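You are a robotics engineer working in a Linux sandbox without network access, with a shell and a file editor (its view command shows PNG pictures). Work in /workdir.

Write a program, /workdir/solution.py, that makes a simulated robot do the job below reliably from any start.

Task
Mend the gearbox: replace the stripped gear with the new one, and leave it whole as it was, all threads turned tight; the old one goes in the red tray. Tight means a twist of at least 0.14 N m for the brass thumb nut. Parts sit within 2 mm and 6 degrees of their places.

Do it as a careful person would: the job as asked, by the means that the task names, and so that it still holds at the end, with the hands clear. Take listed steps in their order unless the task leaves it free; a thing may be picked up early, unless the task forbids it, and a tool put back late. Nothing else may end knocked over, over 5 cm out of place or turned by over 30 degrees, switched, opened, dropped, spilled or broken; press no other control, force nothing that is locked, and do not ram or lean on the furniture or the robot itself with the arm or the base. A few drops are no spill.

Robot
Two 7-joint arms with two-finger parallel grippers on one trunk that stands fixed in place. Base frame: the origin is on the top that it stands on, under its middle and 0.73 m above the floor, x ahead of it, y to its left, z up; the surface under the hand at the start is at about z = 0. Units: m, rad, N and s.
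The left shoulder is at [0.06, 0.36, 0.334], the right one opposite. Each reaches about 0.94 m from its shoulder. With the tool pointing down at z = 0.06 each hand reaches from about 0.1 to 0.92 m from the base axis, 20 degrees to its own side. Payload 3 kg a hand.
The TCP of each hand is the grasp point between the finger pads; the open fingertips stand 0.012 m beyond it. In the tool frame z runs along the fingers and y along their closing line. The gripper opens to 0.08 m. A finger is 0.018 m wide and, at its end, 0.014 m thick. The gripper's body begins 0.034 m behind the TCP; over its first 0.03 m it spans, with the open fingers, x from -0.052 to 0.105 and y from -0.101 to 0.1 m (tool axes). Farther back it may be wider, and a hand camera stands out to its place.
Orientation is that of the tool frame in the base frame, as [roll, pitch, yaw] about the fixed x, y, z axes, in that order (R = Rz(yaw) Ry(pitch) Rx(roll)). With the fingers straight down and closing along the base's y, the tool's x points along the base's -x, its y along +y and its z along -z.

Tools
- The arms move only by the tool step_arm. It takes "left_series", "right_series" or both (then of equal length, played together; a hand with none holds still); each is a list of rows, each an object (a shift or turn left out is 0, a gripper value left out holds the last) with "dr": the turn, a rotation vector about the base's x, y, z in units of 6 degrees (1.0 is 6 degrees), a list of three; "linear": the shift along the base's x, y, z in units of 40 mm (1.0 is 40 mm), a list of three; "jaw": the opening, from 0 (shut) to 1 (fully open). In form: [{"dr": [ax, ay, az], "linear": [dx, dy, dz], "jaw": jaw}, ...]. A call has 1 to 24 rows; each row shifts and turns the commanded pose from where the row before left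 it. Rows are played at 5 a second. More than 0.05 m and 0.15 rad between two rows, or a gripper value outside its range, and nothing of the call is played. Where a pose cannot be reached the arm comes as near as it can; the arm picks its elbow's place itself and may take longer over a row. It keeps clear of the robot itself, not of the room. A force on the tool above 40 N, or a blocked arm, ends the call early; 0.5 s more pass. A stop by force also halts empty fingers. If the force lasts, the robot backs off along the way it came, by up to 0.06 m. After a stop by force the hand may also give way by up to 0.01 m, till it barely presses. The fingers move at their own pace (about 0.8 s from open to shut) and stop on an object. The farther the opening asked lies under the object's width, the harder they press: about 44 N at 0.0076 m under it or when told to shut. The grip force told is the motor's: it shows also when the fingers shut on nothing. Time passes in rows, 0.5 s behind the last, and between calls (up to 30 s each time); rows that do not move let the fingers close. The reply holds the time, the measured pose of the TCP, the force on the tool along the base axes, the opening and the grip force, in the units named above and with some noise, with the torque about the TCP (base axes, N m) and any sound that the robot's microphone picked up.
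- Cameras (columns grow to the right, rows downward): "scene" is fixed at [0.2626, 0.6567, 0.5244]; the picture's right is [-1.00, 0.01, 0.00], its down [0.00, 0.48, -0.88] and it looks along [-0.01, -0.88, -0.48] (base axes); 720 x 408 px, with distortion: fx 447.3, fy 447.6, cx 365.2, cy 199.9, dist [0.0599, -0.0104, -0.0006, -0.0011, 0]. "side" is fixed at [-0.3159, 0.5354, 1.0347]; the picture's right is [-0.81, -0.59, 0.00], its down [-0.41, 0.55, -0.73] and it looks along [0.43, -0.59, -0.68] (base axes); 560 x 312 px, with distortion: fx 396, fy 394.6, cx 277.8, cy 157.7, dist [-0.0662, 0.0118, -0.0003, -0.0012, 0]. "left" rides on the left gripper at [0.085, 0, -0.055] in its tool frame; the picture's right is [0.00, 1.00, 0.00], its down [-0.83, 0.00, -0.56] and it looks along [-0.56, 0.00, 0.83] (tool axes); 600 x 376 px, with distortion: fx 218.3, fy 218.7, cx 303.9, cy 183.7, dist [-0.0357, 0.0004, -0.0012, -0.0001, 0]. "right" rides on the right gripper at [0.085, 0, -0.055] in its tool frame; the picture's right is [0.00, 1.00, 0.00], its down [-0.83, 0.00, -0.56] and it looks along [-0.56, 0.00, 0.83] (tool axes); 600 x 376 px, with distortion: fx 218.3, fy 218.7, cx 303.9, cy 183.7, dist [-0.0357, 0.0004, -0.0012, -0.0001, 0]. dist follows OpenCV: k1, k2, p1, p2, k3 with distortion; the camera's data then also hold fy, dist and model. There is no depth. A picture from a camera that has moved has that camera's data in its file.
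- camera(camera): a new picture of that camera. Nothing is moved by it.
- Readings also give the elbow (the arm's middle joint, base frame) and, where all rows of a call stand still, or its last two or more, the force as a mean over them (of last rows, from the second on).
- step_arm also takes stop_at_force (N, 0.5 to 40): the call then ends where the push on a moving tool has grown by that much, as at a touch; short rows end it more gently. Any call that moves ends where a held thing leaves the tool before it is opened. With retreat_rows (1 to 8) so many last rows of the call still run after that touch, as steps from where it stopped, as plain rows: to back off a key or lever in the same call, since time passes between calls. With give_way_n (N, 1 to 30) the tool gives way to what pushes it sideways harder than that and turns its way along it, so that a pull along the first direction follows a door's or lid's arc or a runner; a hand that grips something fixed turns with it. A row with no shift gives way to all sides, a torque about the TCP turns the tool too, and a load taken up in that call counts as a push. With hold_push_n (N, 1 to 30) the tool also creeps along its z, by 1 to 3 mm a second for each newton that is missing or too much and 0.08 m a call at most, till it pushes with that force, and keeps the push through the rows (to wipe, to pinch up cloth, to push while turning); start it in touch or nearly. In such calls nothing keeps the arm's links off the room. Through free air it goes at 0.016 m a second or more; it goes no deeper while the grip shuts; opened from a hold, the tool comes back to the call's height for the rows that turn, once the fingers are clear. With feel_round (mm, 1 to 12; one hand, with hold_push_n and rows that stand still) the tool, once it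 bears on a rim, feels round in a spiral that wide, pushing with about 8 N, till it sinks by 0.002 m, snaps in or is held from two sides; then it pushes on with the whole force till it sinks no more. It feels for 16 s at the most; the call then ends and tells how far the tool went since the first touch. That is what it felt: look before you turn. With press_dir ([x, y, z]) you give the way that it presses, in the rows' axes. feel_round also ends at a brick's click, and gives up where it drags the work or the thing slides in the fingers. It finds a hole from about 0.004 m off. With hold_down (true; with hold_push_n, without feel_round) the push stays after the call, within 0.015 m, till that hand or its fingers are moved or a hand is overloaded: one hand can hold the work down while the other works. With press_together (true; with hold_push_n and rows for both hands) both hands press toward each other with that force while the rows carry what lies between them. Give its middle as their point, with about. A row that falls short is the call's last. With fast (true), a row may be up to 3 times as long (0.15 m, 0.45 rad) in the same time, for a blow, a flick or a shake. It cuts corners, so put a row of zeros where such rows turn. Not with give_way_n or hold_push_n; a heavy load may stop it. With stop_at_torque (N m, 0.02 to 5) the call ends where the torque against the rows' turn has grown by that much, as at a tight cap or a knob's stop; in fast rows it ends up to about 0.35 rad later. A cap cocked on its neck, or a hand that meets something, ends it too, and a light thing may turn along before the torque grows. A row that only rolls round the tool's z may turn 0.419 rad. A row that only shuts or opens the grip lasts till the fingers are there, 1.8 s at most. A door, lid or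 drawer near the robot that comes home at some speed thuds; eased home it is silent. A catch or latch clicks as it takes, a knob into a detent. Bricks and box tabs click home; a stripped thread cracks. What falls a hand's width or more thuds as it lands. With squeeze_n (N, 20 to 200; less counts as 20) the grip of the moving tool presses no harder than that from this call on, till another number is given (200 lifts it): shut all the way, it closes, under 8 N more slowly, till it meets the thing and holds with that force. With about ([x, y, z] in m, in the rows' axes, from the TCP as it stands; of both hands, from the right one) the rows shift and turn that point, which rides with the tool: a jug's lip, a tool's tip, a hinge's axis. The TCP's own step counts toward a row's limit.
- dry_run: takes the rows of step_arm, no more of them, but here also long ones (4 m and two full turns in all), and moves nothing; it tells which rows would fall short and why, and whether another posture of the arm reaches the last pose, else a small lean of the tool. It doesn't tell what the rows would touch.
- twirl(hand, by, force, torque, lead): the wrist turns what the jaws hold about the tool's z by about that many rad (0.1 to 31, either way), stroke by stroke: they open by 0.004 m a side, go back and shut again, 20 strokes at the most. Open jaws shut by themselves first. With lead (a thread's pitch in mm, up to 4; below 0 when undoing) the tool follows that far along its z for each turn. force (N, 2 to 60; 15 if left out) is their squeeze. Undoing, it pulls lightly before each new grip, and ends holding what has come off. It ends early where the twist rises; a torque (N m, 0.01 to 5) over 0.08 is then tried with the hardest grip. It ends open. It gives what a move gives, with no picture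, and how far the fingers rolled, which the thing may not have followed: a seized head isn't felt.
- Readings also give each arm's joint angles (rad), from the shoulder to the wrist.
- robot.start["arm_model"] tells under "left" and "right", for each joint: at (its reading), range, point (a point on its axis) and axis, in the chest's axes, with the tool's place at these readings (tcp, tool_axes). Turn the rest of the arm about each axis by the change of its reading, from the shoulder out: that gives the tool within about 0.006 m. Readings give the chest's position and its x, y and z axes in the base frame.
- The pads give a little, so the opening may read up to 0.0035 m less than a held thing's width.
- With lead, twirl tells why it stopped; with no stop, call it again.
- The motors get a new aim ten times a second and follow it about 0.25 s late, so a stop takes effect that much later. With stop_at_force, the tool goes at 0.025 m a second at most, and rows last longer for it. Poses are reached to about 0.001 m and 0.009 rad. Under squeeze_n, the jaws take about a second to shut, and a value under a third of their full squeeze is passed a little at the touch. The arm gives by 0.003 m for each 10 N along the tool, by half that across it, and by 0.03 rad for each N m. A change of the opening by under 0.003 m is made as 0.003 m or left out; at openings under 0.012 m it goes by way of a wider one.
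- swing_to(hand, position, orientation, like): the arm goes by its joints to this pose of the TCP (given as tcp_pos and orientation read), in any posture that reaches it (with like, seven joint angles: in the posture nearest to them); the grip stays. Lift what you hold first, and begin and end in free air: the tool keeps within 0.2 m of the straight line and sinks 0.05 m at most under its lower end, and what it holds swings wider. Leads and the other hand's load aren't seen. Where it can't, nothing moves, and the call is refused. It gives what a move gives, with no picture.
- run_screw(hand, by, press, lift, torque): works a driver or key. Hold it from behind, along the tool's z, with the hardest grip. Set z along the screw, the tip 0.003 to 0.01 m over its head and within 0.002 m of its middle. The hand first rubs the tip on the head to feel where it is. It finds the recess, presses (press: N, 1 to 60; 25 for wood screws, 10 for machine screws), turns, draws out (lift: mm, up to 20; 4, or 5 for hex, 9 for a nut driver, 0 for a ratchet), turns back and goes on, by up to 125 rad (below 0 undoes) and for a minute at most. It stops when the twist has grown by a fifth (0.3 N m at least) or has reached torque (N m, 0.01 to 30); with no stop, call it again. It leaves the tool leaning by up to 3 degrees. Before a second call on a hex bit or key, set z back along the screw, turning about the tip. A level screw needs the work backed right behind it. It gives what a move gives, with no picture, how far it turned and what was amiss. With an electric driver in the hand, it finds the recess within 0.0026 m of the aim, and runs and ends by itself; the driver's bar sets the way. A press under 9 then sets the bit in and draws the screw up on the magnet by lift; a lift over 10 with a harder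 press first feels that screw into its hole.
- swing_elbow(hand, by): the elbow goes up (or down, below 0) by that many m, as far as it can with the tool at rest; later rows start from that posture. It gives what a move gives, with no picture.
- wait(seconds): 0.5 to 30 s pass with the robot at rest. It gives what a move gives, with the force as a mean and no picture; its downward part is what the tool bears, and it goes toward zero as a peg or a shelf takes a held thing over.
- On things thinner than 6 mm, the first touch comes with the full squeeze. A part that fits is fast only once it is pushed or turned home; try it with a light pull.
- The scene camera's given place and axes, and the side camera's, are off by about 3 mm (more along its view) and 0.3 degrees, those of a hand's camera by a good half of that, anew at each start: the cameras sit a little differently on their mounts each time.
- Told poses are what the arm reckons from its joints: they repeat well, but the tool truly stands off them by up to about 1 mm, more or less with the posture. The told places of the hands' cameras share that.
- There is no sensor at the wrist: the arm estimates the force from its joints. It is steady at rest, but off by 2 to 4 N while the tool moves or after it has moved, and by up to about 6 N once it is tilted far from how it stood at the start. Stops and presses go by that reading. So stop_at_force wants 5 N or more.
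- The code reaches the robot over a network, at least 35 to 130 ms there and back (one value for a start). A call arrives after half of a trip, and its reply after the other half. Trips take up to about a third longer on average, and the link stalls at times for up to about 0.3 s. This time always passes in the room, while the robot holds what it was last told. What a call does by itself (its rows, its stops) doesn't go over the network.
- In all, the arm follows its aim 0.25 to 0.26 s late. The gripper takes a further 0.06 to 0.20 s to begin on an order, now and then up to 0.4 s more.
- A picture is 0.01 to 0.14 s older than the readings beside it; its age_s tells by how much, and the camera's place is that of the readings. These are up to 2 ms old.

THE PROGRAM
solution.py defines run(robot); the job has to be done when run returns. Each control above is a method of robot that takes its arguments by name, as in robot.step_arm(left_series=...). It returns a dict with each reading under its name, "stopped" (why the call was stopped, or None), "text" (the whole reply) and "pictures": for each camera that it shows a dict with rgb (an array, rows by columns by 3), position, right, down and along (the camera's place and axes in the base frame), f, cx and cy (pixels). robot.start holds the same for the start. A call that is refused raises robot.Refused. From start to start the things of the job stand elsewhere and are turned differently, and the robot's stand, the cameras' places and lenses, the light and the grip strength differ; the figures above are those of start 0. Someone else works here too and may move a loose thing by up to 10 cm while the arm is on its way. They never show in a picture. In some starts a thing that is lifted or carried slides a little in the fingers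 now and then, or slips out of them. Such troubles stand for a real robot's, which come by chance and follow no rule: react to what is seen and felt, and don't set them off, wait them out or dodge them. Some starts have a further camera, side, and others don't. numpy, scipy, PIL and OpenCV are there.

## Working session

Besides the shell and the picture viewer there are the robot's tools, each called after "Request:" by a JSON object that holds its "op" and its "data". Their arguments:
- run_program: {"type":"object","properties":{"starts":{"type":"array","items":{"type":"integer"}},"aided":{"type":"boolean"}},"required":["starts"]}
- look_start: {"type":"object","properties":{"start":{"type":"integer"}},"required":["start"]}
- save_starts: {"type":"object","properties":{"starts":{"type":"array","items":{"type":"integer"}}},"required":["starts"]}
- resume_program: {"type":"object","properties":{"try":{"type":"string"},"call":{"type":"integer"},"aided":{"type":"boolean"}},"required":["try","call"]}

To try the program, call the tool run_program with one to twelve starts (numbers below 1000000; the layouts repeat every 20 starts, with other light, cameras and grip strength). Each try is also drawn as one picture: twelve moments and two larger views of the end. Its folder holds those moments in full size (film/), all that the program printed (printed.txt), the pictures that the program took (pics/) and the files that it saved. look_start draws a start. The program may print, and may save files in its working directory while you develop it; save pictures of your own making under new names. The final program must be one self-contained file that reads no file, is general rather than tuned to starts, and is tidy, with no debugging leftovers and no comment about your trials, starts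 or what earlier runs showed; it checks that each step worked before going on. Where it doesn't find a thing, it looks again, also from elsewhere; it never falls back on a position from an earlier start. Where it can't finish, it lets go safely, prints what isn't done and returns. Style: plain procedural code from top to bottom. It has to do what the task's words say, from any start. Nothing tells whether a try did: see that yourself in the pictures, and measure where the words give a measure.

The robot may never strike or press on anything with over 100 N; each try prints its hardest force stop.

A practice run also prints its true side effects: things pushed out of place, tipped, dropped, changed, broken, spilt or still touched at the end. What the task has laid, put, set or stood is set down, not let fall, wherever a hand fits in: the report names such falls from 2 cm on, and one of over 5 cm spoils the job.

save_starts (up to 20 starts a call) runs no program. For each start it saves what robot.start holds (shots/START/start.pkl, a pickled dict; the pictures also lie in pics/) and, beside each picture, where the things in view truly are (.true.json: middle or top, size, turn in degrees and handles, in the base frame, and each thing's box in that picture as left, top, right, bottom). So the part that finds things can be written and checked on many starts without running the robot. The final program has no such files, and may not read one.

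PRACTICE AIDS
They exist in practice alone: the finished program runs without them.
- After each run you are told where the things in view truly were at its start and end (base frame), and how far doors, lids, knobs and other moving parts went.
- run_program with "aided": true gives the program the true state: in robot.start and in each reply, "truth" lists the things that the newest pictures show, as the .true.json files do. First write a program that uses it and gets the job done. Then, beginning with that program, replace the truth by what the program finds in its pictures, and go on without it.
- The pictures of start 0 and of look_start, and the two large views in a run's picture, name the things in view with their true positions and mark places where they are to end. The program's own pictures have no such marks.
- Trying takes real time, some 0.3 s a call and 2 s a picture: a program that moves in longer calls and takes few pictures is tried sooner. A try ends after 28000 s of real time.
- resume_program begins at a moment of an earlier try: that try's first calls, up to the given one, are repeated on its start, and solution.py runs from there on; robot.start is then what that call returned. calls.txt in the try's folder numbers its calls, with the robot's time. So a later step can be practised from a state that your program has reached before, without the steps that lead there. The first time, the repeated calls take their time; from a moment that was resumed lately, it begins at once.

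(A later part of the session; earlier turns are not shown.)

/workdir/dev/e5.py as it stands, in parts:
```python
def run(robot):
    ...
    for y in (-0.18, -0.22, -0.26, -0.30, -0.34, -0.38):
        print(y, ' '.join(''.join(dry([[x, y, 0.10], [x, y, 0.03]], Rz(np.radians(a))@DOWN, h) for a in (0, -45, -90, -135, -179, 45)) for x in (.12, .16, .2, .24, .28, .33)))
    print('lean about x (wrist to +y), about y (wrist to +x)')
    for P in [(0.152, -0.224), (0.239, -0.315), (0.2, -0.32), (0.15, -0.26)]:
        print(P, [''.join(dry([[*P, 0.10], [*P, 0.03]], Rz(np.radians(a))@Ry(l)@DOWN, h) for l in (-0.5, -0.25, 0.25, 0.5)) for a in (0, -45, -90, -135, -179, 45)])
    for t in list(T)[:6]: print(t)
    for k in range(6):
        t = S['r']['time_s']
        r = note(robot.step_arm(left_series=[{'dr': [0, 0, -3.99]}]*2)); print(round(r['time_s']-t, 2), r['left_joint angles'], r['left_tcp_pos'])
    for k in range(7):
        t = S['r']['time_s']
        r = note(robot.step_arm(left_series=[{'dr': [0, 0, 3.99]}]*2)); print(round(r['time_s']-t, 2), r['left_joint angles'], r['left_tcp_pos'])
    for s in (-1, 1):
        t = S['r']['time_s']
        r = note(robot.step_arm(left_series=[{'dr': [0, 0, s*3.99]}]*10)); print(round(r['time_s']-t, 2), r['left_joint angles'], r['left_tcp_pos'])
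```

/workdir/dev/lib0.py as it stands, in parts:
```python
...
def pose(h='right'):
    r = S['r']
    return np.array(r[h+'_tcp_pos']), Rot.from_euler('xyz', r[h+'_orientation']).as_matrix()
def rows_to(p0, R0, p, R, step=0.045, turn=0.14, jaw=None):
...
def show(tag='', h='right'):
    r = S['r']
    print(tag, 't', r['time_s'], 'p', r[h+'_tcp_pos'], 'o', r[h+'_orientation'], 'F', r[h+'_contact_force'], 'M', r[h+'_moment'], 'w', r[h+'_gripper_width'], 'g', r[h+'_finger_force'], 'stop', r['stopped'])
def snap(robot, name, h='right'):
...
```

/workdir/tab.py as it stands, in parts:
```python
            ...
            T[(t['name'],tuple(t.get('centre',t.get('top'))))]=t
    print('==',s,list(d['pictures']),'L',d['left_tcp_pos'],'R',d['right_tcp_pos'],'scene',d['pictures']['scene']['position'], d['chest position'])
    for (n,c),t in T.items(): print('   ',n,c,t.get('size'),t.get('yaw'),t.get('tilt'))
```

View /tmp/a.png

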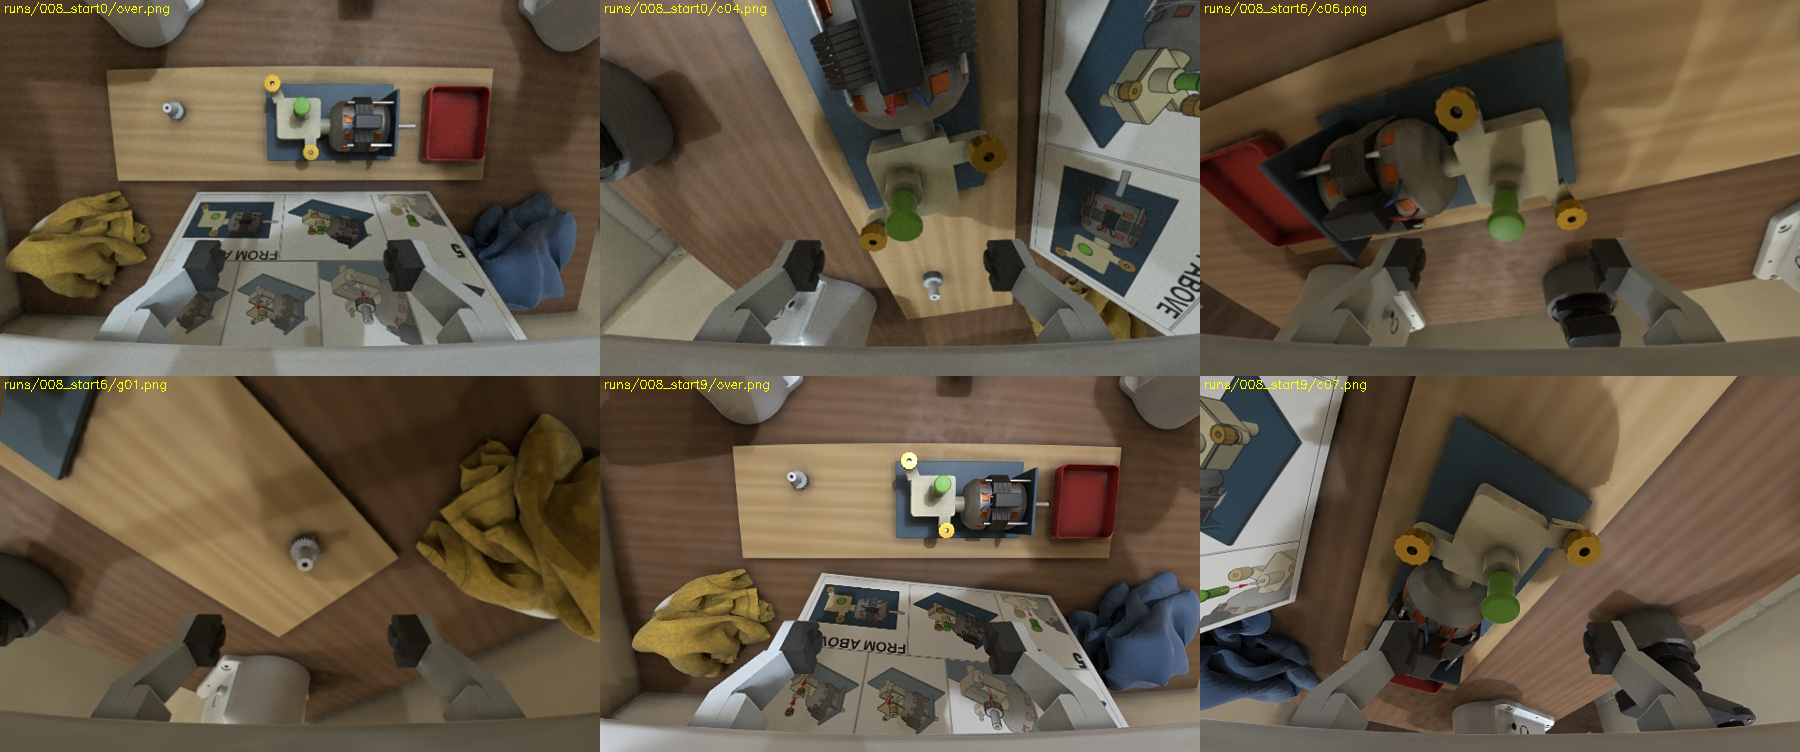

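```bash
cd /workdir; cat > dev/vis0.py <<'E'
import numpy as np, cv2, pickle
from scipy.spatial.transform import Rotation
MM = 0.001
def turn(v): return Rotation.from_rotvec(v).as_matrix()
def Rz(a): return turn([0, 0, a])
def unit(v): return v/np.maximum(np.linalg.norm(v, axis=-1, keepdims=True), 1e-12)
def ring(r, n=32, at=(0, 0)):
    a = np.arange(n)*2*np.pi/n
    return np.column_stack([np.cos(a), np.sin(a)])*r+at
def oblong(x0, x1, y0, y1, r=0.0):
    if not r: return np.array([[x1, y1], [x0, y1], [x0, y0], [x1, y0]], float)
    cs = oblong(x0+r, x1-r, y0+r, y1-r)
    return np.array([c+r*np.array([np.cos(a), np.sin(a)]) for k, c in enumerate(cs) for a in (k+np.linspace(0, 1, 5))*np.pi/2])
def solid(low, z0, z1, high=None, rims=(1, 1), sides=True):
    high = low if high is None else high
    A = np.column_stack([low, np.full(len(low), z0)])*MM; B = np.column_stack([high, np.full(len(low), z1)])*MM
    A2, B2 = np.roll(A, -1, 0), np.roll(B, -1, 0)
    N = unit(np.cross(A2-A, B-A)); up = np.array([0, 0, 1.0])
    E = []
    for k in range(len(A)):
        for a, b, m, use, inward in ((A[k], A2[k], -up, rims[0], up), (B[k], B2[k], up, rims[1], -up), (A[k], B[k], N[k-1], sides, 0*up)):
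            if not use: continue
            n = max(1, round(np.linalg.norm(b-a)/0.002))
            sharp = use == 1 and N[k]@m < 0.8
            for s in (np.arange(n)+0.5)/n:
                p = a+s*(b-a)
                E.append(np.r_[p, unit(b-a), N[k], m, p+0.0003*N[k]+0.0002*inward, sharp])
    return dict(N=np.vstack([N, up, -up]), d=np.r_[(N*A).sum(1), z1*MM, -z0*MM], E=np.array(E).reshape(-1, 16), V=np.vstack([A, B]))
def load(f):
    D = pickle.load(open(f, 'rb')); return make_view(D['pic'], D['r'], D.get('hand', 'left'))
def make_view(pic, r, h):
    rgb = pic['rgb']; g = np.log(cv2.GaussianBlur(rgb.astype(np.float32), (0, 0), 0.6)+25)
    img = np.dstack([g.mean(2), 2.0*(g[..., 0]-g[..., 1]), 1.5*(g[..., 2]-g[..., 1])])
    R = Rotation.from_matrix(np.column_stack([pic['right'], pic['down'], pic['along']])).as_matrix()
    return dict(rgb=rgb, img=img, R=R, p=np.array(pic['position']), f=np.array([pic['f'], pic['fy']]), c=np.array([pic['cx'], pic['cy']]), dist=np.array(pic['dist']),
                tcp=np.array(r[h+'_tcp_pos']), tool=Rotation.from_euler('xyz', r[h+'_orientation']).as_matrix(), width=r[h+'_gripper_width'])
def eye(v, mount): return v['p']+v['R']@mount[:3], v['R']@turn(mount[3:])
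def project(v, P, mount):
    p, R = eye(v, mount); q = (P-p)@R
    z = np.maximum(q[..., 2], 1e-3); x, y = q[..., 0]/z, q[..., 1]/z
    k1, k2, p1, p2, k3 = v['dist']; r2 = np.minimum(x*x+y*y, 4.0); s = 1+r2*(k1+r2*(k2+r2*k3))
    return np.stack([x*s+2*p1*x*y+p2*(r2+2*x*x), y*s+p1*(r2+2*y*y)+2*p2*x*y], -1)*v['f']+v['c']
def blocked(s, P, C):
    a = P@s['N'].T-s['d']; b = s['N']@C-s['d']
    with np.errstate(divide='ignore', invalid='ignore'):
        t = a/(a-b)
    enter = np.where((a > 0) & (b <= 0), t, 0).max(1); leave = np.where((a <= 0) & (b > 0), t, 1).min(1)
    return ~((a > 0) & (b > 0)).any(1) & (enter < leave)
def fingers(w):
    w = w/MM/2; out = []
    for s in (1, -1):
        box = lambda x, a, b: oblong(-x, x, min(s*a, s*b), max(s*a, s*b))
        out += [solid(box(10, w-0.5, w+16), -9, 13, rims=(0, 0), sides=0), solid(box(12, w+8, w+42), -40, -5, box(10.5, w+1, w+18), rims=(0, 0), sides=0)]
    return out
def outline(v, mount, model, R, t, others=()):
    C = eye(v, mount)[0]; c = (C-t)@R; out = []
    for s in model:
        E = s['E']
        f1 = ((c-E[:, :3])*E[:, 6:9]).sum(1) > 0; f2 = ((c-E[:, :3])*E[:, 9:12]).sum(1) > 0
        E = E[(f1 != f2) | (f1 & f2 & (E[:, 15] > 0))]
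        for o in model:
            if o is not s and len(E): E = E[~blocked(o, E[:, 12:15], c)]
        out.append(E)
    E = np.vstack(out)
    for m, Ro, to in [(fingers(v['width']), v['tool'], v['tcp']), *others]:
        for o in m: E = E[~blocked(o, (E[:, 12:15]@R.T+t-to)@Ro, (C-to)@Ro)]
    W = E[:, :3]@R.T+t
    u = project(v, W, mount); d = unit(project(v, W+1e-4*E[:, 3:6]@R.T, mount)-u)
    H, Wd = v['img'].shape[:2]
    ok = (u[:, 0] > 5) & (u[:, 0] < Wd-6) & (u[:, 1] > 5) & (u[:, 1] < 0.87*H)
    return E[ok, :3], u[ok], np.column_stack([-d[ok, 1], d[ok, 0]])
def edges(v, u, n, reach):
    s = np.arange(-reach-1, reach+1.01, 0.5)
    g = 0
    for k in (-1, 0, 1):
        q = (u[:, None]+s[None, :, None]*n[:, None]+k*np.column_stack([n[:, 1], -n[:, 0]])[:, None]).astype(np.float32)
        g = g+cv2.remap(v['img'], q[..., 0], q[..., 1], cv2.INTER_CUBIC, borderMode=cv2.BORDER_REPLICATE)/3
    m = np.linalg.norm(g[:, 2:]-g[:, :-2], axis=2); s = s[1:-1]
    mid = m[:, 1:-1]; peak = (mid >= m[:, :-2]) & (mid > m[:, 2:])
    k = np.argmax(peak*np.sqrt(mid)*np.exp(-0.5*(s[1:-1]/reach*1.3)**2), 1); i = np.arange(len(u))
    a, b, c = m[i, k], m[i, k+1], m[i, k+2]
    off = s[k+1]+0.25*(a-c)/np.minimum(a-2*b+c, -1e-9)
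    return np.where(peak[i, k], off, 0), peak[i, k]*np.clip((b-0.02)/0.08, 0, 1)
def fit(views, scene, x, sigma, reaches=(6, 4, 3, 2, 2), x_prior=None):
    """scene(x) -> mount, [(model, R, t)]"""
    x = np.array(x, float); x0 = x.copy() if x_prior is None else x_prior; sigma = np.array(sigma)
    for reach in reaches:
        mount, parts = scene(x); obs = []
        for v in views:
            for k, (m, R, t) in enumerate(parts):
                P, u, n = outline(v, mount, m, R, t, parts[:k]+parts[k+1:])
                if len(P):
                    off, w = edges(v, u, n, reach); obs.append((v, k, P, n, (u*n).sum(1)+off, w))
        def res(x):
            mount, parts = scene(x)
            return np.concatenate([(project(v, P@parts[k][1].T+parts[k][2], mount)*n).sum(1)-e for v, k, P, n, e, w in obs])
        w0 = np.concatenate([o[5] for o in obs]); r0 = res(x)
        J = np.column_stack([(res(x+1e-6*e)-r0)/1e-6 for e in np.eye(len(x))]); dx = 0*x
        for it in range(6):
            r = r0+J@dx; w = w0/(1+(r/(0.25*reach))**2)**(1 if it < 2 else 2)
            dx = np.linalg.solve((J.T*w)@J+np.diag(1/sigma**2), -(J.T*w)@r0-(x-x0)/sigma**2)
        x += dx
    r = r0+J@dx
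    return x, np.mean(w0*(np.abs(r) < 0.8)), obs, r
def draw(v, mount, parts, sc=4, box=None):
    im = cv2.resize((255*(v['rgb'][..., ::-1]/255.)**0.7).astype(np.uint8), None, fx=sc, fy=sc, interpolation=cv2.INTER_CUBIC); U = []
    for k, (m, R, t) in enumerate(parts):
        P, u, n = outline(v, mount, m, R, t, parts[:k]+parts[k+1:]); U.append(u)
        for q in u: cv2.circle(im, tuple(np.round((q+0.5)*sc-0.5).astype(int)), 1, (0, 0, 255), -1)
    if box:
        c = project(v, np.array(box[0]), mount); c = np.clip(c, box[1], np.array([600, 376])-box[1]); a = ((c-box[1])*sc).astype(int)
        im = im[a[1]:a[1]+2*box[1]*sc, a[0]:a[0]+2*box[1]*sc]
    return im[::-1, ::-1].copy()
def ortho(v, mount, c, z, half, res):
    a = np.arange(-half, half, res); X, Y = np.meshgrid(-a, -a, indexing='ij')
    u = project(v, np.dstack([X+c[0], Y+c[1], X*0+z]), mount).astype(np.float32)
    return cv2.remap(v['rgb'][..., ::-1], u[..., 0], u[..., 1], cv2.INTER_CUBIC)
E
cat > dev/t1.py <<'E'
import sys; sys.path.insert(0,'dev')
from vis0 import *
import time
NUT=[solid(ring(10.7),0,14),solid(ring(3,12),13.9,14.01,rims=(0,1),sides=0)]
KNOB=[solid(ring(7),0,19,rims=(1,0)),solid(ring(10.5),19.5,23.5,rims=(2,2))]
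I=np.eye(3)
out=[]
for s,y in((0,-.103),(6,.047),(9,-.053)):
    V=[load(f'runs/008_start{s}/c{k:02d}.pkl') for k in range(11)]
    def scene(x): return x[:6],[(KNOB,I,x[6:9]),(NUT,I,x[9:12]),(NUT,I,x[12:15])]
    x=[0]*6+[.253,y,.091,.309,y+.012,.069,.217,y-.04,.069]
    t=time.time();x,q,obs,r=fit(V,scene,x,[.002]*3+[.004]*3+[.003]*9,(8,6,4,3,2,2,2))
    print(s,np.round(x*1000,2),round(q,2),time.time()-t)
    out.append(np.hstack([draw(V[k],*scene(x),4,(x[6:9]-[0,0,.005],60)) for k in (1,3,5,7)]))
    if s==0:
        O=[np.median([ortho(v,x[:6],x[6:8],z,half,res) for v in V],0).astype(np.uint8) for z,half,res in((.069,.075,.0002),(.015,.15,.0004))]
        O=np.hstack([(255*(o/255.)**.7).astype(np.uint8) for o in O]);cv2.imwrite('/tmp/b.png',O)
cv2.imwrite('/tmp/a.png',np.vstack(out[:2]))
E
python3 dev/t1.py
```

```text
0 [ 2.0000e-02 -4.0000e-02 -3.5300e+00 -3.8300e+00  5.3000e-01  4.2000e-01
  2.5287e+02 -1.0221e+02  8.9270e+01  3.0937e+02 -9.0420e+01  6.6420e+01
  2.1666e+02 -1.4304e+02  6.6570e+01] 0.59 0.44376158714294434
6 [ -1.22   2.11  -1.44  -6.9    1.11   1.26 252.09  47.38  89.99 309.12
  58.66  66.83 215.89   6.71  66.9 ] 0.59 0.4397556781768799
9 [  0.54  -1.36  -1.92  -2.47   0.95   0.49 253.75 -53.13  90.43 309.92
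 -41.54  68.37 217.81 -93.22  68.01] 0.64 0.43819594383239746
```

View /tmp/a.png

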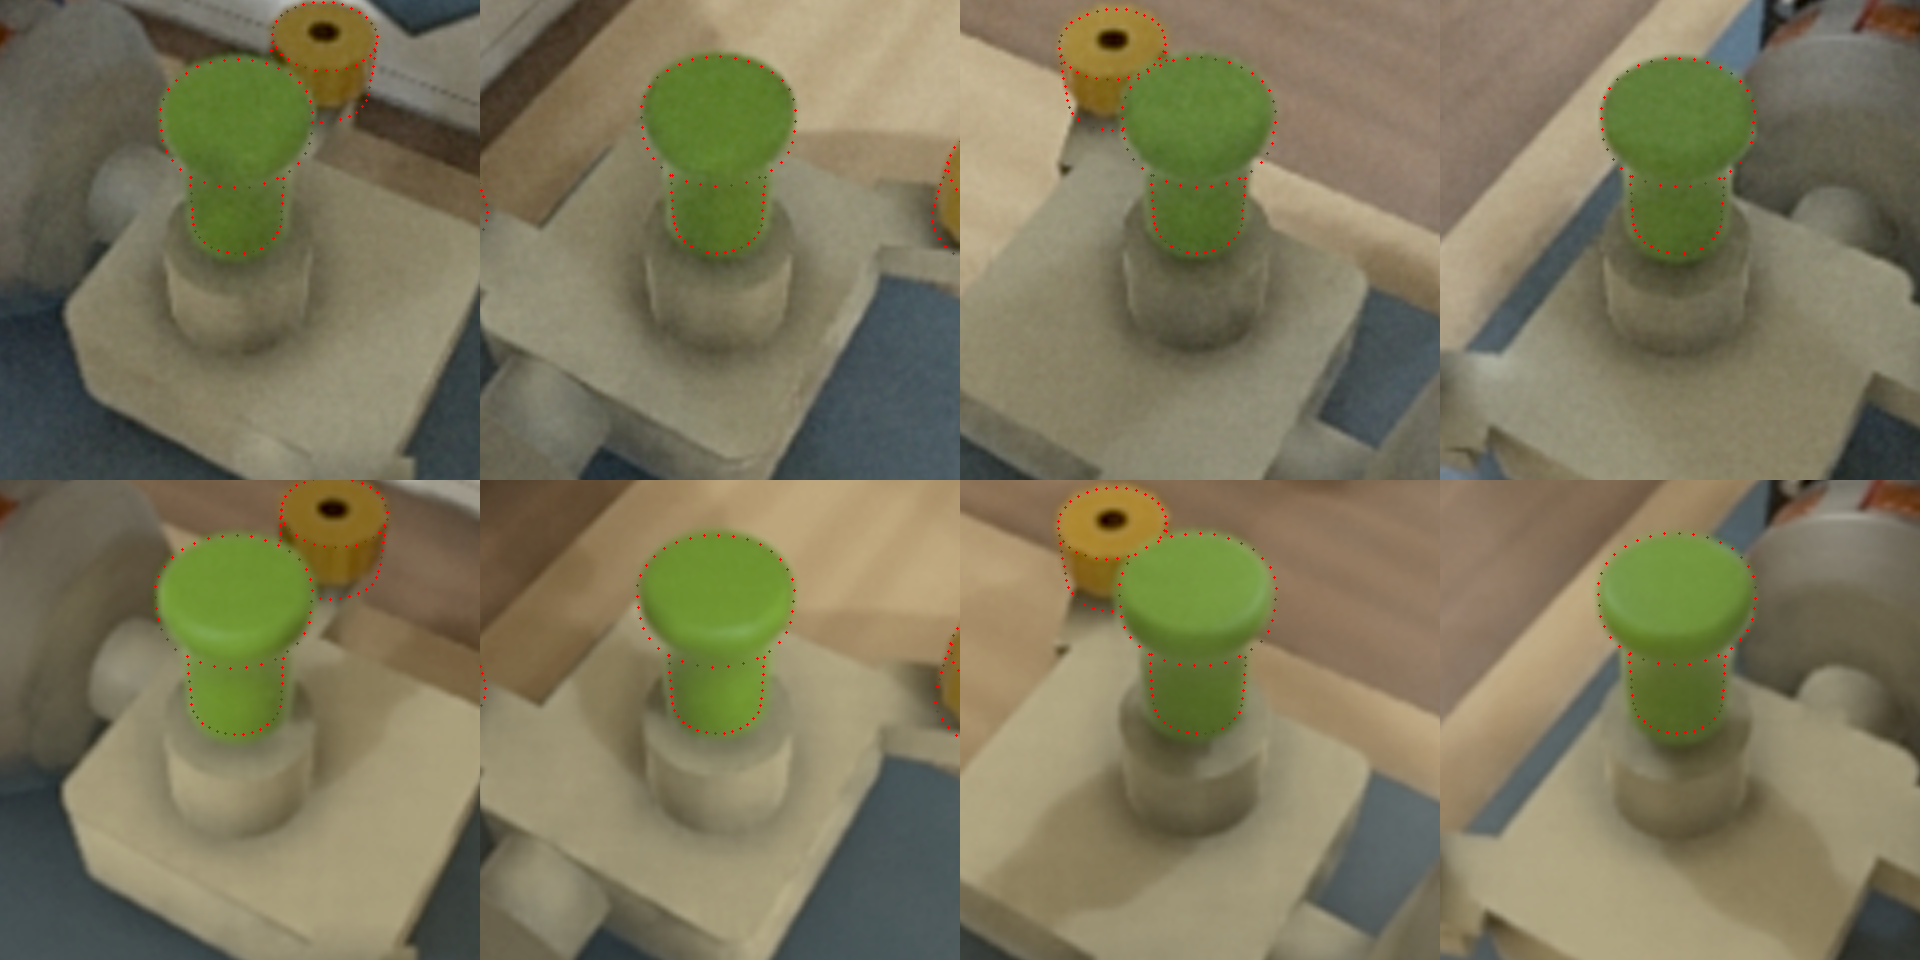

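View /tmp/b.png

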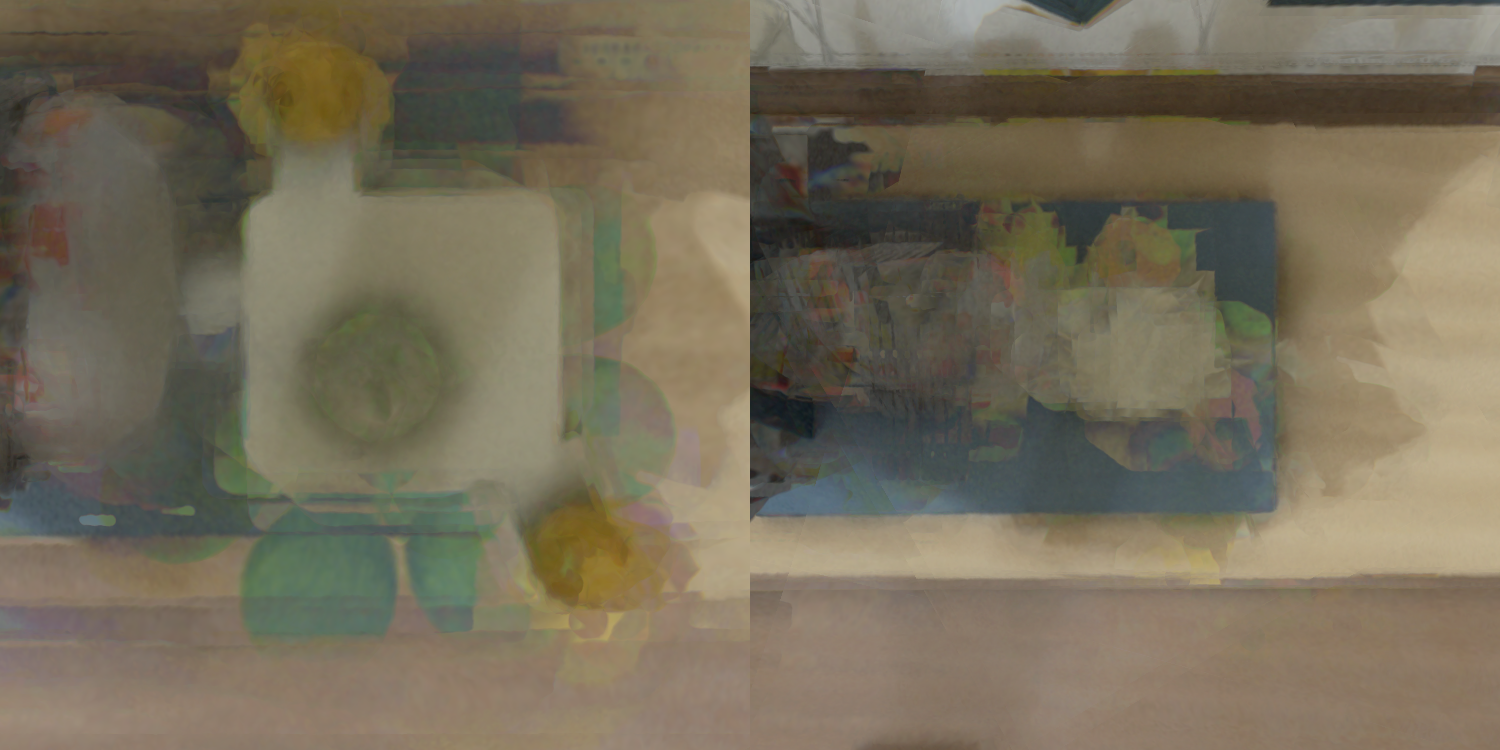

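```bash
cd /workdir; cat >> dev/vis0.py <<'E'
def mark(poly, z):
    A = np.column_stack([poly, np.full(len(poly), z)])*MM; B = np.roll(A, -1, 0); M = (A+B)/2; up = np.tile([0, 0, 1.0], (len(A), 1))
    return dict(N=np.array([[0, 0, 1.0]]), d=np.array([-1.0]), E=np.column_stack([M, unit(B-A), up, up, M+0.0002*up, up[:, 2]]), V=A)
E
cat > dev/lib1.py <<'E'
DOWN = np.diag([-1.0, 1.0, -1.0]); I3 = np.eye(3)
S = {'cmd': {}}
def Ry(a): return turn([0, a, 0])
def pose(h='left'):
    r = S['r']; return np.array(r[h+'_tcp_pos']), Rotation.from_euler('xyz', r[h+'_orientation']).as_matrix()
def begin(robot):
    S['robot'] = robot; S['r'] = robot.start
    for h in ('left', 'right'): S['cmd'][h] = pose(h)
def row(d=(0, 0, 0), w=(0, 0, 0), jaw=None):
    r = {'linear': [float(a/0.04) for a in d], 'dr': [float(a/np.radians(6)) for a in w]}
    if jaw is not None: r['jaw'] = jaw/0.08
    return r
def play(rows, h='left', **kw):
    for i in range(0, len(rows), 24):
        r = S['r'] = S['robot'].step_arm(**{h+'_series': rows[i:i+24]}, **kw)
        p, R = S['cmd'][h]
        for q in rows[i:i+24]:
            p = p+np.array(q['linear'])*0.04; R = turn(np.array(q['dr'])*np.radians(6))@R
        S['cmd'][h] = (p, R)
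        x = [l[:90] for l in r['text'].split('\n') if not l.startswith(('left', 'right', 'chest', 'time_s'))]
        if x: print('   TEXT', x)
        if r['stopped']: S['cmd'][h] = pose(h); break
    return r
def yaw_of(h='left'):
    R = S['cmd'][h][1]@DOWN; a = np.arctan2(R[1, 0], R[0, 0])
    if h == 'right': return a
    q = S['r']['left_joint angles']; g = q[6]-q[0]-q[2]
    return a+2*np.pi*np.round((g-a)/2/np.pi)
def go(p, yaw=None, h='left', step=0.045, jaw=None, lean=0, **kw):
    p0, R0 = S['cmd'][h]; a0 = yaw_of(h); yaw = a0 if yaw is None else yaw
    d = np.array(p)-p0
    l = Rotation.from_matrix(Rz(-a0)@R0@DOWN).as_rotvec()
    n = max(1, int(np.ceil(max(np.linalg.norm(d)/step, (abs(yaw-a0)+np.linalg.norm(l-[0, lean, 0]))/0.14))))
    Rs = [R0]+[Rz(a0+(yaw-a0)*k/n)@turn(l+(np.array([0, lean, 0])-l)*k/n)@DOWN for k in range(1, n+1)]
    return play([row(d/n, Rotation.from_matrix(b@a.T).as_rotvec(), jaw) for a, b in zip(Rs, Rs[1:])], h, **kw)
def roll_rows(a, dz=0):
    n = int(np.ceil(abs(a)/0.418)); return [row((0, 0, dz/n), (0, 0, a/n))]*n
def roll_to(yaw, h='left'):
    if abs(yaw-yaw_of(h)) > 0.01: play(roll_rows(yaw-yaw_of(h)), h)
def settle(p, yaw, h='left', tol=0.00015):
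    for k in range(4):
        q, R = pose(h); d = np.array(p)-q; w = Rotation.from_matrix(Rz(yaw)@DOWN@R.T).as_rotvec()
        if np.linalg.norm(d[:2]) < tol and abs(d[2]) < 0.0004 and np.linalg.norm(w) < 0.005: break
        play([row(d*0.8, w*0.8)], h)
    print('   settle', k, np.round((np.array(p)-pose(h)[0])*1000, 2))
def jaw(w, h='left', **kw): return play([row(jaw=w)], h, **kw)
def show(tag='', h='left'):
    r = S['r']; p, R = pose(h)
    print(tag, 't', r['time_s'], 'p', np.round(p*1000, 1), 'tilt', np.round(R[:2, 2]*1000), 'yaw %.3f' % np.arctan2(-R[1, 0], -R[0, 0]), 'F', r[h+'_contact_force'], 'Mz', r[h+'_moment'][2], 'w', r[h+'_gripper_width'], 'g', r[h+'_finger_force'])
def tru(name):
    print('   TRUE', [(t['name'][-4:], t.get('centre'), t.get('yaw'), t.get('tilt')) for t in S['r'].get('truth', []) if any(n in t['name'] for n in name.split()) and 'leaf' not in t['name']])
def snap(name, h='left'):
    r = S['robot'].camera(camera=h); pic = r['pictures'][h]
    pickle.dump({'pic': pic, 'hand': h, 'r': {k: v for k, v in S['r'].items() if k != 'pictures'}, 'truth': r.get('truth')}, open(name+'.pkl', 'wb'))
    cv2.imwrite(name+'.png', pic['rgb'][..., ::-1]); S['r']['truth'] = r.get('truth', [])
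    return make_view(pic, S['r'], h)
def put(xy, z, yaw):
    go([*pose()[0][:2], 0.14]); roll_to(yaw); go([*xy, 0.14], yaw); go([*xy, z+0.004], step=0.03)
    go([*xy, z-0.01], step=0.002, stop_at_force=5); show('down')
    jaw(0.036); go([*xy, 0.14])
E
cat > dev/e7.py <<'E'
NUT = [solid(ring(10.7), 2.5, 14), mark(ring(3, 12), 14)]
KNOB = [solid(ring(7.5), 0, 19, rims=(1, 0)), solid(ring(10.5), 20, 24, rims=(2, 2))]
def run(robot):
    begin(robot); np.set_printoptions(suppress=True)
    y = -0.103; K = np.array([0.253, y])
    go([0.33, -0.36, 0.60], 0, 'right'); go([0.33, -0.05, 0.36], 0); go([*K, 0.2], 0)
    V = []
    for k, (a, z) in enumerate([(0.5, 0.2), (0.5, 0.14), (-1.07, 0.14), (-2.64, 0.14), (-4.21, 0.14), (-2.64, 0.2)]):
        go([*K, z]); roll_to(a); V.append(snap(f'c{k}'))
    def scene(x): return x[:6], [(KNOB, I3, np.r_[x[6:8], 0.091]), (NUT, I3, np.r_[x[8:10], 0.069]), (NUT, I3, np.r_[x[10:12], 0.069])]
    x, q, _, _ = fit(V, scene, [0]*6+[.253, y, .309, y+.012, .217, y-.04], [.002]*3+[.004]*3+[.003]*6, (8, 6, 4, 3, 2, 2, 2))
    print(np.round(x*1000, 2).tolist(), q)
    K, N1, N2 = x[6:8], x[8:10], x[10:12]
    roll_to(-1.57); go([*K, 0.14], jaw=0.036); go([*K, 0.109], step=0.015); settle([*K, 0.109], -1.57); show('knob')
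    snap('k0'); jaw(0, squeeze_n=40); show('grip'); go([*K, 0.14], step=0.004); snap('k1')
    put([0.315, -0.21], 0.027, -2.6)
    for k, (N, P) in enumerate([(N2, [0.31, -0.27]), (N1, [0.30, -0.33])]):
        go([*N, 0.14], jaw=0.031); roll_to(-4.5); go([*N, 0.084], step=0.015); settle([*N, 0.084], -4.5); show('at nut'); snap(f'n{k}a')
        jaw(0); show('grip')
        if k == 0:
            for j in range(6): play([row(w=(0, 0, 0.01 if j < 4 else 0.1))]); show('break')
        for s in range(10):
            a = 0.5-yaw_of(); play(roll_rows(a, a/2/np.pi*0.001)); show(f'stroke {s}'); snap(f'n{k}s{s}'); tru('nut motor')
            if s >= 4:
                z = pose()[0][2]; play([row((0, 0, 0.002))]); show('  pull')
                if pose()[0][2] > z+0.0012: break
                play([row((0, 0, -0.002))])
            play([row(jaw=0.031)]+roll_rows(-5.0)); show('  back'); jaw(0); show('  grip')
        go([*N, 0.11], step=0.005); snap(f'n{k}up')
        put(P, 0.024, -3.14)
    go([*K, 0.14], jaw=0.036); roll_to(-1.57); snap('l0'); go([*K, 0.086], step=0.015); settle([*K, 0.086], -1.57); snap('l1')
    jaw(0); show('lid'); go([*K, 0.125], step=0.004); show('up'); snap('l2'); tru('gear motor')
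    put([0.22, -0.235], 0.03, -1.57); tru('gear motor')
    for k, a in enumerate([-1.57, -2.6, -3.7, -4.5]):
        roll_to(a); snap(f'p{k}')
    go([*K, 0.13], jaw=0.08)
    for k, a in enumerate([-4.5, -3.5, -2.5, -1.5, -0.5, 0.5]):
        roll_to(a); snap(f'o{k}')
    tru('gear motor')
    go([K[0]+0.04, K[1], 0.135], 0, lean=0.595); snap('top')
    go([0.22+0.04, -0.235, 0.10], 0, lean=0.595); snap('lidtop')
    go([*K, 0.14], 0)
E
cat dev/vis0.py dev/lib1.py dev/e7.py > solution.py
```

```text
(no output)
```

Request:
{"op": "run_program", "data": {"starts": [0], "aided": true}}

```text
start 0: the program ran to its end; ended at 247 s after 195 calls; force stops 0; side effects: none; picture: runs/009_start0/film.png
truly, at the start (base frame, m): gear middle [0.239, -0.315, 0.025], turned 171.0 degrees; gearbox lid middle [0.263, -0.114, 0.076], turned -90.0 degrees; brass thumb nut middle [0.309, -0.091, 0.076], turned -90.0 degrees; brass thumb nut middle [0.217, -0.143, 0.076], turned -90.0 degrees; swing knob middle [0.253, -0.103, 0.104], turned -90.0 degrees; scrap top [0.263, 0.152, 0.013], turned -90.0 degrees; gearbox leaflet middle [0.476, -0.083, 0.133], turned -90.0 degrees; yellow t-shirt middle [0.479, -0.503, 0.035], its own corners (two of the hem, then the upper outer ends) [[0.56, -0.507, 0.002], [0.484, -0.526, 0.001], [0.463, -0.405, 0.001], [0.54, -0.576, 0.003]], the middle of its top edge [0.388, -0.45, 0.002], 17% lying open; motor on its stand middle [0.26, -0.049, 0.061], turned -90.0 degrees
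truly, at the end (base frame, m): gear middle [0.24, -0.315, 0.025], turned 171.0 degrees; gearbox lid middle [0.229, -0.248, 0.02], turned -91.0 degrees; brass thumb nut middle [0.3, -0.33, 0.016], turned -158.0 degrees; brass thumb nut middle [0.31, -0.271, 0.016], turned 167.0 degrees; swing knob middle [0.316, -0.21, 0.022], turned -148.0 degrees; stripped gear middle [0.253, -0.103, 0.067], turned -90.0 degrees; scrap top [0.263, 0.152, 0.013], turned -90.0 degrees; motor on its stand middle [0.261, -0.049, 0.061], turned -90.0 degrees; repair board middle [0.264, -0.108, 0.005], turned -90.0 degrees; gearbox leaflet middle [0.476, -0.083, 0.133], turned -90.0 degrees; red tray middle [0.263, 0.152, 0.02], turned -90.0 degrees
016], 167.0, 0), ('tand', [0.261, -0.049, 0.061], -90.0, 0)]
  pull t 179.9 p [309.7 -90.9  91. ] tilt [0. 4.] yaw 0.498 F [1.3, -2.4, -4.6] Mz 0.05 w 0.0209 g 43.9
  back t 184.1 p [309.6 -90.6  91.5] tilt [-3. -5.] yaw 1.777 F [1.2, -0.2, 0.4] Mz -0.05 w 0.0307 g 0.1
  grip t 185.2 p [309.2 -90.8  91.2] tilt [-3. -5.] yaw 1.784 F [0.6, -0.6, 0.6] Mz -0.08 w 0.0206 g 43.7
stroke 6 t 188.2 p [309.6 -90.8  91.8] tilt [-3.  2.] yaw 0.503 F [0.0, -1.4, -2.6] Mz -0.06 w 0.0204 g 44.4
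   TRUE [(' nut', [0.309, -0.091, 0.082], 130.0, 0), (' nut', [0.31, -0.271, 0.016], 167.0, 0), ('tand', [0.261, -0.049, 0.061], -90.0, 0)]
  pull t 189.1 p [309.5 -90.8  91.9] tilt [-3.  0.] yaw 0.500 F [0.6, -2.0, -5.8] Mz -0.04 w 0.0204 g 44.5
  back t 193.3 p [309.8 -91.   92.7] tilt [-3. -6.] yaw 1.777 F [0.8, -0.1, 0.9] Mz 0.08 w 0.0314 g 0.0
  grip t 194.3 p [309.3 -90.9  93. ] tilt [-2. -5.] yaw 1.777 F [0.3, -0.7, 1.1] Mz 0.03 w 0.0197 g 43.9
stroke 7 t 197.3 p [309.7 -90.9  93.8] tilt [-5. -1.] yaw 0.498 F [-0.3, -1.0, 0.7] Mz -0.04 w 0.0197 g 44.1
   TRUE [(' nut', [0.31, -0.091, 0.083], 49.0, 0), (' nut', [0.31, -0.271, 0.016], 167.0, 0), ('tand', [0.261, -0.049, 0.061], -90.0, 0)]
  pull t 198.2 p [309.7 -90.6  95.5] tilt [-5. -1.] yaw 0.496 F [0.2, -0.4, 0.4] Mz -0.1 w 0.0197 g 43.4
   TEXT ['stopped in row 4 (left hand): the force on the tool changed by as much as was asked; the c']
down t 207.4 p [ 300.6 -329.4   28.5] tilt [2. 4.] yaw -3.138 F [0.3, -0.1, 0.7] Mz 0.12 w 0.0197 g 44.0
   settle 3 [-0.18  0.27 -0.3 ]
lid t 218.6 p [ 253.6 -102.    85.8] tilt [2. 0.] yaw -1.570 F [0.5, -0.9, 1.9] Mz 0.12 w 0.0233 g 44.4
up t 221.2 p [ 252.8 -102.2  125.3] tilt [2. 0.] yaw -1.570 F [1.0, -1.4, 0.0] Mz -0.09 w 0.0233 g 44.2
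   TRUE [('gear', [0.24, -0.315, 0.025], 171.0, 0), (' lid', [0.263, -0.115, 0.116], -90.0, 0), ('gear', [0.253, -0.103, 0.067], -90.0, 0), ('tand', [0.261, -0.049, 0.061], -90.0, 0)]
   TEXT ['stopped in row 6 (left hand): the force on the tool changed by as much as was asked; the c']
down t 226.8 p [ 219.1 -235.1   28.3] tilt [ 2. -0.] yaw -1.576 F [1.2, 0.6, 0.3] Mz 0.12 w 0.0233 g 44.4
   TRUE [('gear', [0.24, -0.315, 0.025], 171.0, 0), (' lid', [0.229, -0.248, 0.02], -91.0, 0), ('gear', [0.253, -0.103, 0.067], -90.0, 0), ('tand', [0.261, -0.049, 0.061], -90.0, 0)]
   TRUE [('gear', [0.24, -0.315, 0.025], 171.0, 0), (' lid', [0.229, -0.248, 0.02], -91.0, 0), ('gear', [0.253, -0.103, 0.067], -90.0, 0), ('tand', [0.261, -0.049, 0.061], -90.0, 0)]
```

```bash
cd /workdir; d=$(ls -d runs/*_start* | tail -1); head -c 7000 $d/printed.txt | cut -c1-170
```

```text
[0.2, 1.5, -4.78, -3.27, -0.64, -0.51, 253.22, -102.13, 309.11, -90.59, 216.91, -142.65] 0.66492826
   settle 3 [-0.08  0.07 -0.1 ]
knob t 23.7 p [ 253.3 -102.2  109.1] tilt [2. 3.] yaw -1.569 F [1.4, -1.3, 0.4] Mz 0.02 w 0.0365 g 0.1
grip t 25.0 p [ 253.  -102.2  109.1] tilt [ 4. -5.] yaw -1.570 F [0.1, -0.6, 0.2] Mz 0.05 w 0.0194 g 43.8
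   TEXT ['heard: pop']
   TEXT ['stopped in row 3 (left hand): the force on the tool changed by as much as was asked; the c']
down t 33.0 p [ 315.6 -210.1   33.3] tilt [-4. 11.] yaw -2.599 F [1.5, -1.4, 2.0] Mz 0.0 w 0.0192 g 44.5
   settle 3 [-0.09  0.15 -0.6 ]
at nut t 43.1 p [ 217.  -142.8   84.6] tilt [ 7. -4.] yaw 1.783 F [-0.5, -0.4, 0.7] Mz -0.04 w 0.0312 g 0.0
grip t 44.4 p [ 216.8 -142.9   84.6] tilt [ 7. -4.] yaw 1.784 F [-1.4, -0.8, 0.6] Mz 0.11 w 0.0204 g 43.7
break t 45.2 p [ 216.8 -142.9   84.5] tilt [ 5. -4.] yaw 1.795 F [-0.8, 0.2, 0.6] Mz -0.03 w 0.0204 g 44.1
break t 46.0 p [ 216.8 -142.9   84.6] tilt [ 5. -4.] yaw 1.807 F [-0.2, -0.9, 0.1] Mz -0.02 w 0.0204 g 44.7
break t 46.7 p [ 216.8 -142.9   84.6] tilt [ 3. -4.] yaw 1.817 F [-0.3, -0.1, 0.8] Mz -0.01 w 0.0204 g 43.8
break t 47.5 p [ 216.8 -143.    84.6] tilt [ 2. -5.] yaw 1.829 F [0.3, -0.2, 0.5] Mz 0.05 w 0.0202 g 44.2
break t 48.3 p [ 216.8 -142.8   84.6] tilt [ 3. -4.] yaw 1.929 F [0.2, -0.3, 1.1] Mz 0.13 w 0.0197 g 43.9
break t 49.1 p [ 216.8 -142.8   84.5] tilt [ 1. -3.] yaw 2.023 F [0.7, -2.3, 0.8] Mz -0.11 w 0.0197 g 44.5
stroke 0 t 52.1 p [ 216.7 -142.7   85. ] tilt [ 3. -5.] yaw 0.502 F [-1.5, -0.9, -2.6] Mz -0.12 w 0.0197 g 44.2
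   TRUE [(' nut', [0.309, -0.091, 0.076], -90.0, 0), (' nut', [0.217, -0.143, 0.077], -174.0, 0), ('tand', [0.26, -0.049, 0.061], -90.0, 0)]
  back t 55.8 p [ 216.9 -142.5   85.2] tilt [ 7. -4.] yaw 1.772 F [1.4, -0.5, 0.3] Mz 0.04 w 0.0307 g 0.0
  grip t 56.8 p [ 216.6 -142.6   85.2] tilt [ 7. -5.] yaw 1.784 F [0.0, -0.7, 0.1] Mz 0.03 w 0.0209 g 43.8
stroke 1 t 59.9 p [ 217.3 -142.7   85.7] tilt [ 1. -1.] yaw 0.503 F [-0.5, 1.9, -0.3] Mz -0.05 w 0.0209 g 44.0
   TRUE [(' nut', [0.309, -0.091, 0.076], -90.0, 0), (' nut', [0.217, -0.143, 0.078], 111.0, 0), ('tand', [0.261, -0.049, 0.061], -90.0, 0)]
  back t 63.6 p [ 216.8 -142.8   86.2] tilt [ 9. -3.] yaw 1.772 F [0.4, -0.2, 0.4] Mz 0.07 w 0.0307 g 0.0
  grip t 64.8 p [ 216.8 -142.4   86.6] tilt [ 9. -3.] yaw 1.788 F [-0.1, -0.8, 1.4] Mz 0.06 w 0.0206 g 43.8
stroke 2 t 68.5 p [ 217.1 -142.5   87.1] tilt [ 1. -7.] yaw 0.501 F [0.5, -1.3, -2.3] Mz -0.13 w 0.0206 g 44.1
   TRUE [(' nut', [0.309, -0.091, 0.076], -90.0, 0), (' nut', [0.217, -0.143, 0.078], 38.0, 0), ('tand', [0.261, -0.049, 0.061], -90.0, 0)]
  back t 72.8 p [ 216.6 -142.2   87.8] tilt [ 4. -2.] yaw 1.784 F [0.3, -0.8, 0.9] Mz 0.09 w 0.0307 g 0.1
  grip t 73.8 p [ 216.9 -142.1   87.8] tilt [ 4. -2.] yaw 1.784 F [1.7, 0.2, 1.2] Mz 0.11 w 0.0197 g 43.9
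stroke 3 t 76.8 p [ 217.4 -142.4   88.3] tilt [ 1. -6.] yaw 0.501 F [2.9, 0.1, 0.4] Mz 0.08 w 0.0197 g 43.6
   TRUE [(' nut', [0.309, -0.091, 0.076], -90.0, 0), (' nut', [0.217, -0.143, 0.079], -39.0, 0), ('tand', [0.261, -0.049, 0.061], -90.0, 0)]
  back t 80.3 p [ 216.8 -142.6   89.2] tilt [ 9. -0.] yaw 1.774 F [0.2, -0.8, 0.8] Mz -0.06 w 0.0307 g 0.0
  grip t 81.3 p [ 216.7 -142.5   89.1] tilt [ 7. -1.] yaw 1.786 F [1.1, -0.8, 0.6] Mz -0.1 w 0.0209 g 44.0
stroke 4 t 85.2 p [ 217.2 -142.6   89.7] tilt [ 3. -6.] yaw 0.499 F [0.4, -1.4, -2.5] Mz -0.03 w 0.0209 g 43.7
   TRUE [(' nut', [0.309, -0.091, 0.076], -90.0, 0), (' nut', [0.217, -0.143, 0.08], -114.0, 0), ('tand', [0.261, -0.049, 0.061], -90.0, 0)]
  pull t 86.1 p [ 217.  -142.2   90.1] tilt [ 1. -6.] yaw 0.498 F [-0.2, -1.2, -7.1] Mz -0.04 w 0.0209 g 44.4
  back t 91.0 p [ 217.1 -142.9   90.2] tilt [ 8. -1.] yaw 1.784 F [1.0, -0.6, 0.6] Mz -0.07 w 0.0307 g 0.1
  grip t 92.0 p [ 216.9 -143.    90.3] tilt [ 8. -3.] yaw 1.784 F [0.5, -0.6, 1.0] Mz -0.06 w 0.0206 g 44.3
stroke 5 t 95.0 p [ 216.4 -142.8   91. ] tilt [ 4. -7.] yaw 0.503 F [0.4, -1.3, -2.9] Mz -0.1 w 0.0206 g 44.3
   TRUE [(' nut', [0.309, -0.091, 0.076], -90.0, 0), (' nut', [0.217, -0.143, 0.081], 174.0, 0), ('tand', [0.26, -0.049, 0.061], -90.0, 0)]
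  pull t 95.8 p [ 216.4 -142.8   91. ] tilt [ 3. -5.] yaw 0.498 F [1.3, -1.5, -5.6] Mz -0.11 w 0.0206 g 44.0
  back t 100.0 p [ 216.2 -143.    91.6] tilt [ 4. -3.] yaw 1.774 F [0.9, -1.1, 0.1] Mz -0.06 w 0.0307 g 0.1
  grip t 101.2 p [ 216.7 -143.1   91.5] tilt [ 0. -4.] yaw 1.784 F [-0.2, -1.3, 0.2] Mz -0.07 w 0.0197 g 43.3
stroke 6 t 104.4 p [ 216.5 -142.9   92.1] tilt [-1. -5.] yaw 0.501 F [0.1, -0.5, 1.0] Mz -0.04 w 0.0197 g 44.3
   TRUE [(' nut', [0.309, -0.091, 0.076], -90.0, 0), (' nut', [0.217, -0.143, 0.081], 95.0, 0), ('tand', [0.261, -0.049, 0.061], -90.0, 0)]
  pull t 105.3 p [ 216.5 -142.9   92.1] tilt [-1. -5.] yaw 0.501 F [1.1, -2.5, -3.6] Mz -0.03 w 0.0197 g 44.0
  back t 109.5 p [ 216.8 -142.3   93. ] tilt [ 5. -4.] yaw 1.772 F [1.6, -1.0, -0.2] Mz 0.01 w 0.0307 g 0.0
  grip t 110.6 p [ 216.7 -142.4   92.9] tilt [ 3. -5.] yaw 1.784 F [-0.5, -1.5, 0.1] Mz -0.01 w 0.0209 g 43.9
stroke 7 t 113.6 p [ 217.2 -142.9   94.1] tilt [-3. -6.] yaw 0.499 F [0.0, -1.6, -0.1] Mz -0.12 w 0.0206 g 43.5
   TRUE [(' nut', [0.309, -0.091, 0.076], -90.0, 0), (' nut', [0.217, -0.143, 0.082], 21.0, 0), ('tand', [0.261, -0.049, 0.061], -90.0, 0)]
  pull t 114.5 p [ 217.1 -143.    95.9] tilt [-2. -7.] yaw 0.498 F [0.8, -0.7, 0.2] Mz -0.13 w 0.0206 g 43.5
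   TEXT ['stopped in row 4 (left hand): the force on the tool changed by as much as was asked; the c']
down t 123.3 p [ 309.4 -270.9   27.3] tilt [ -2. -13.] yaw -3.139 F [1.0, -0.7, 1.0] Mz 0.13 w 0.0204 g 44.1
   settle 3 [-0.29  0.51 -0.3 ]
at nut t 132.9 p [309.4 -91.1  84.3] tilt [-5. -1.] yaw 1.779 F [-0.3, -0.8, -0.5] Mz 0.0 w 0.0314 g 0.1
grip t 134.0 p [308.9 -91.   83.7] tilt [-5. -1.] yaw 1.781 F [-2.2, -2.2, -0.2] Mz 0.14 w 0.0204 g 43.8
stroke 0 t 136.9 p [308.7 -90.9  84.2] tilt [-3.  5.] yaw 0.505 F [-3.7, -0.1, -1.2] Mz -0.03 w 0.0197 g 43.6
   TRUE [(' nut', [0.309, -0.091, 0.077], -173.0, 0), (' nut', [0.31, -0.271, 0.016], 167.0, 0), ('tand', [0.261, -0.049, 0.061], -90.0, 0)]
  back t 140.8 p [309.  -90.7  85.5] tilt [-4. -1.] yaw 1.775 F [0.4, -0.3, 0.5] Mz -0.01 w 0.0307 g 0.0
  grip t 142.2 p [309.1 -91.2  85.4] tilt [-5. -3.] yaw 1.782 F [-1.8, -0.9, 0.7] Mz -0.06 w 0.0209 g 44.6
stroke 1 t 145.2 p [308.7 -90.9  85.8] tilt [-2.  3.] yaw 0.503 F [-2.1, -1.9, -0.3] Mz -0.08 w 0.0209 g 43.9
   TRUE [(' nut', [0.309, -0.091, 0.078], 113.0, 0), (' nut', [0.31, -0.271, 0.016], 167.0, 0), ('tand', [0.261, -0.049, 0.061], -90.0, 0)]
  back t 149.1 p [308.8 -90.7  86.7] tilt [-3. -4.] yaw 1.775 F [1.0, -0.9, -0.3] Mz 0.04 w 0.031 g 0.1
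  grip t 150.1 p [308.9 -90.9  86.6] tilt [-4. -5.] yaw 1.779 F [-1.7, -0.9, 0.1] Mz 0.0 w 0.0204 g 44.2
stroke 2 t 153.1 p [308.4 -91.1  87.1] tilt [-3.  2.] yaw 0.505 F [-1.9, -0.7, -1.4] Mz 0.06 w 0.0197 g 44.3
   TRUE [(' nut', [0.309, -0.091, 0.078], 51.0, 0), (' nut', [0.31, -0.271, 0.016], 167.0, 0), ('tand',
```

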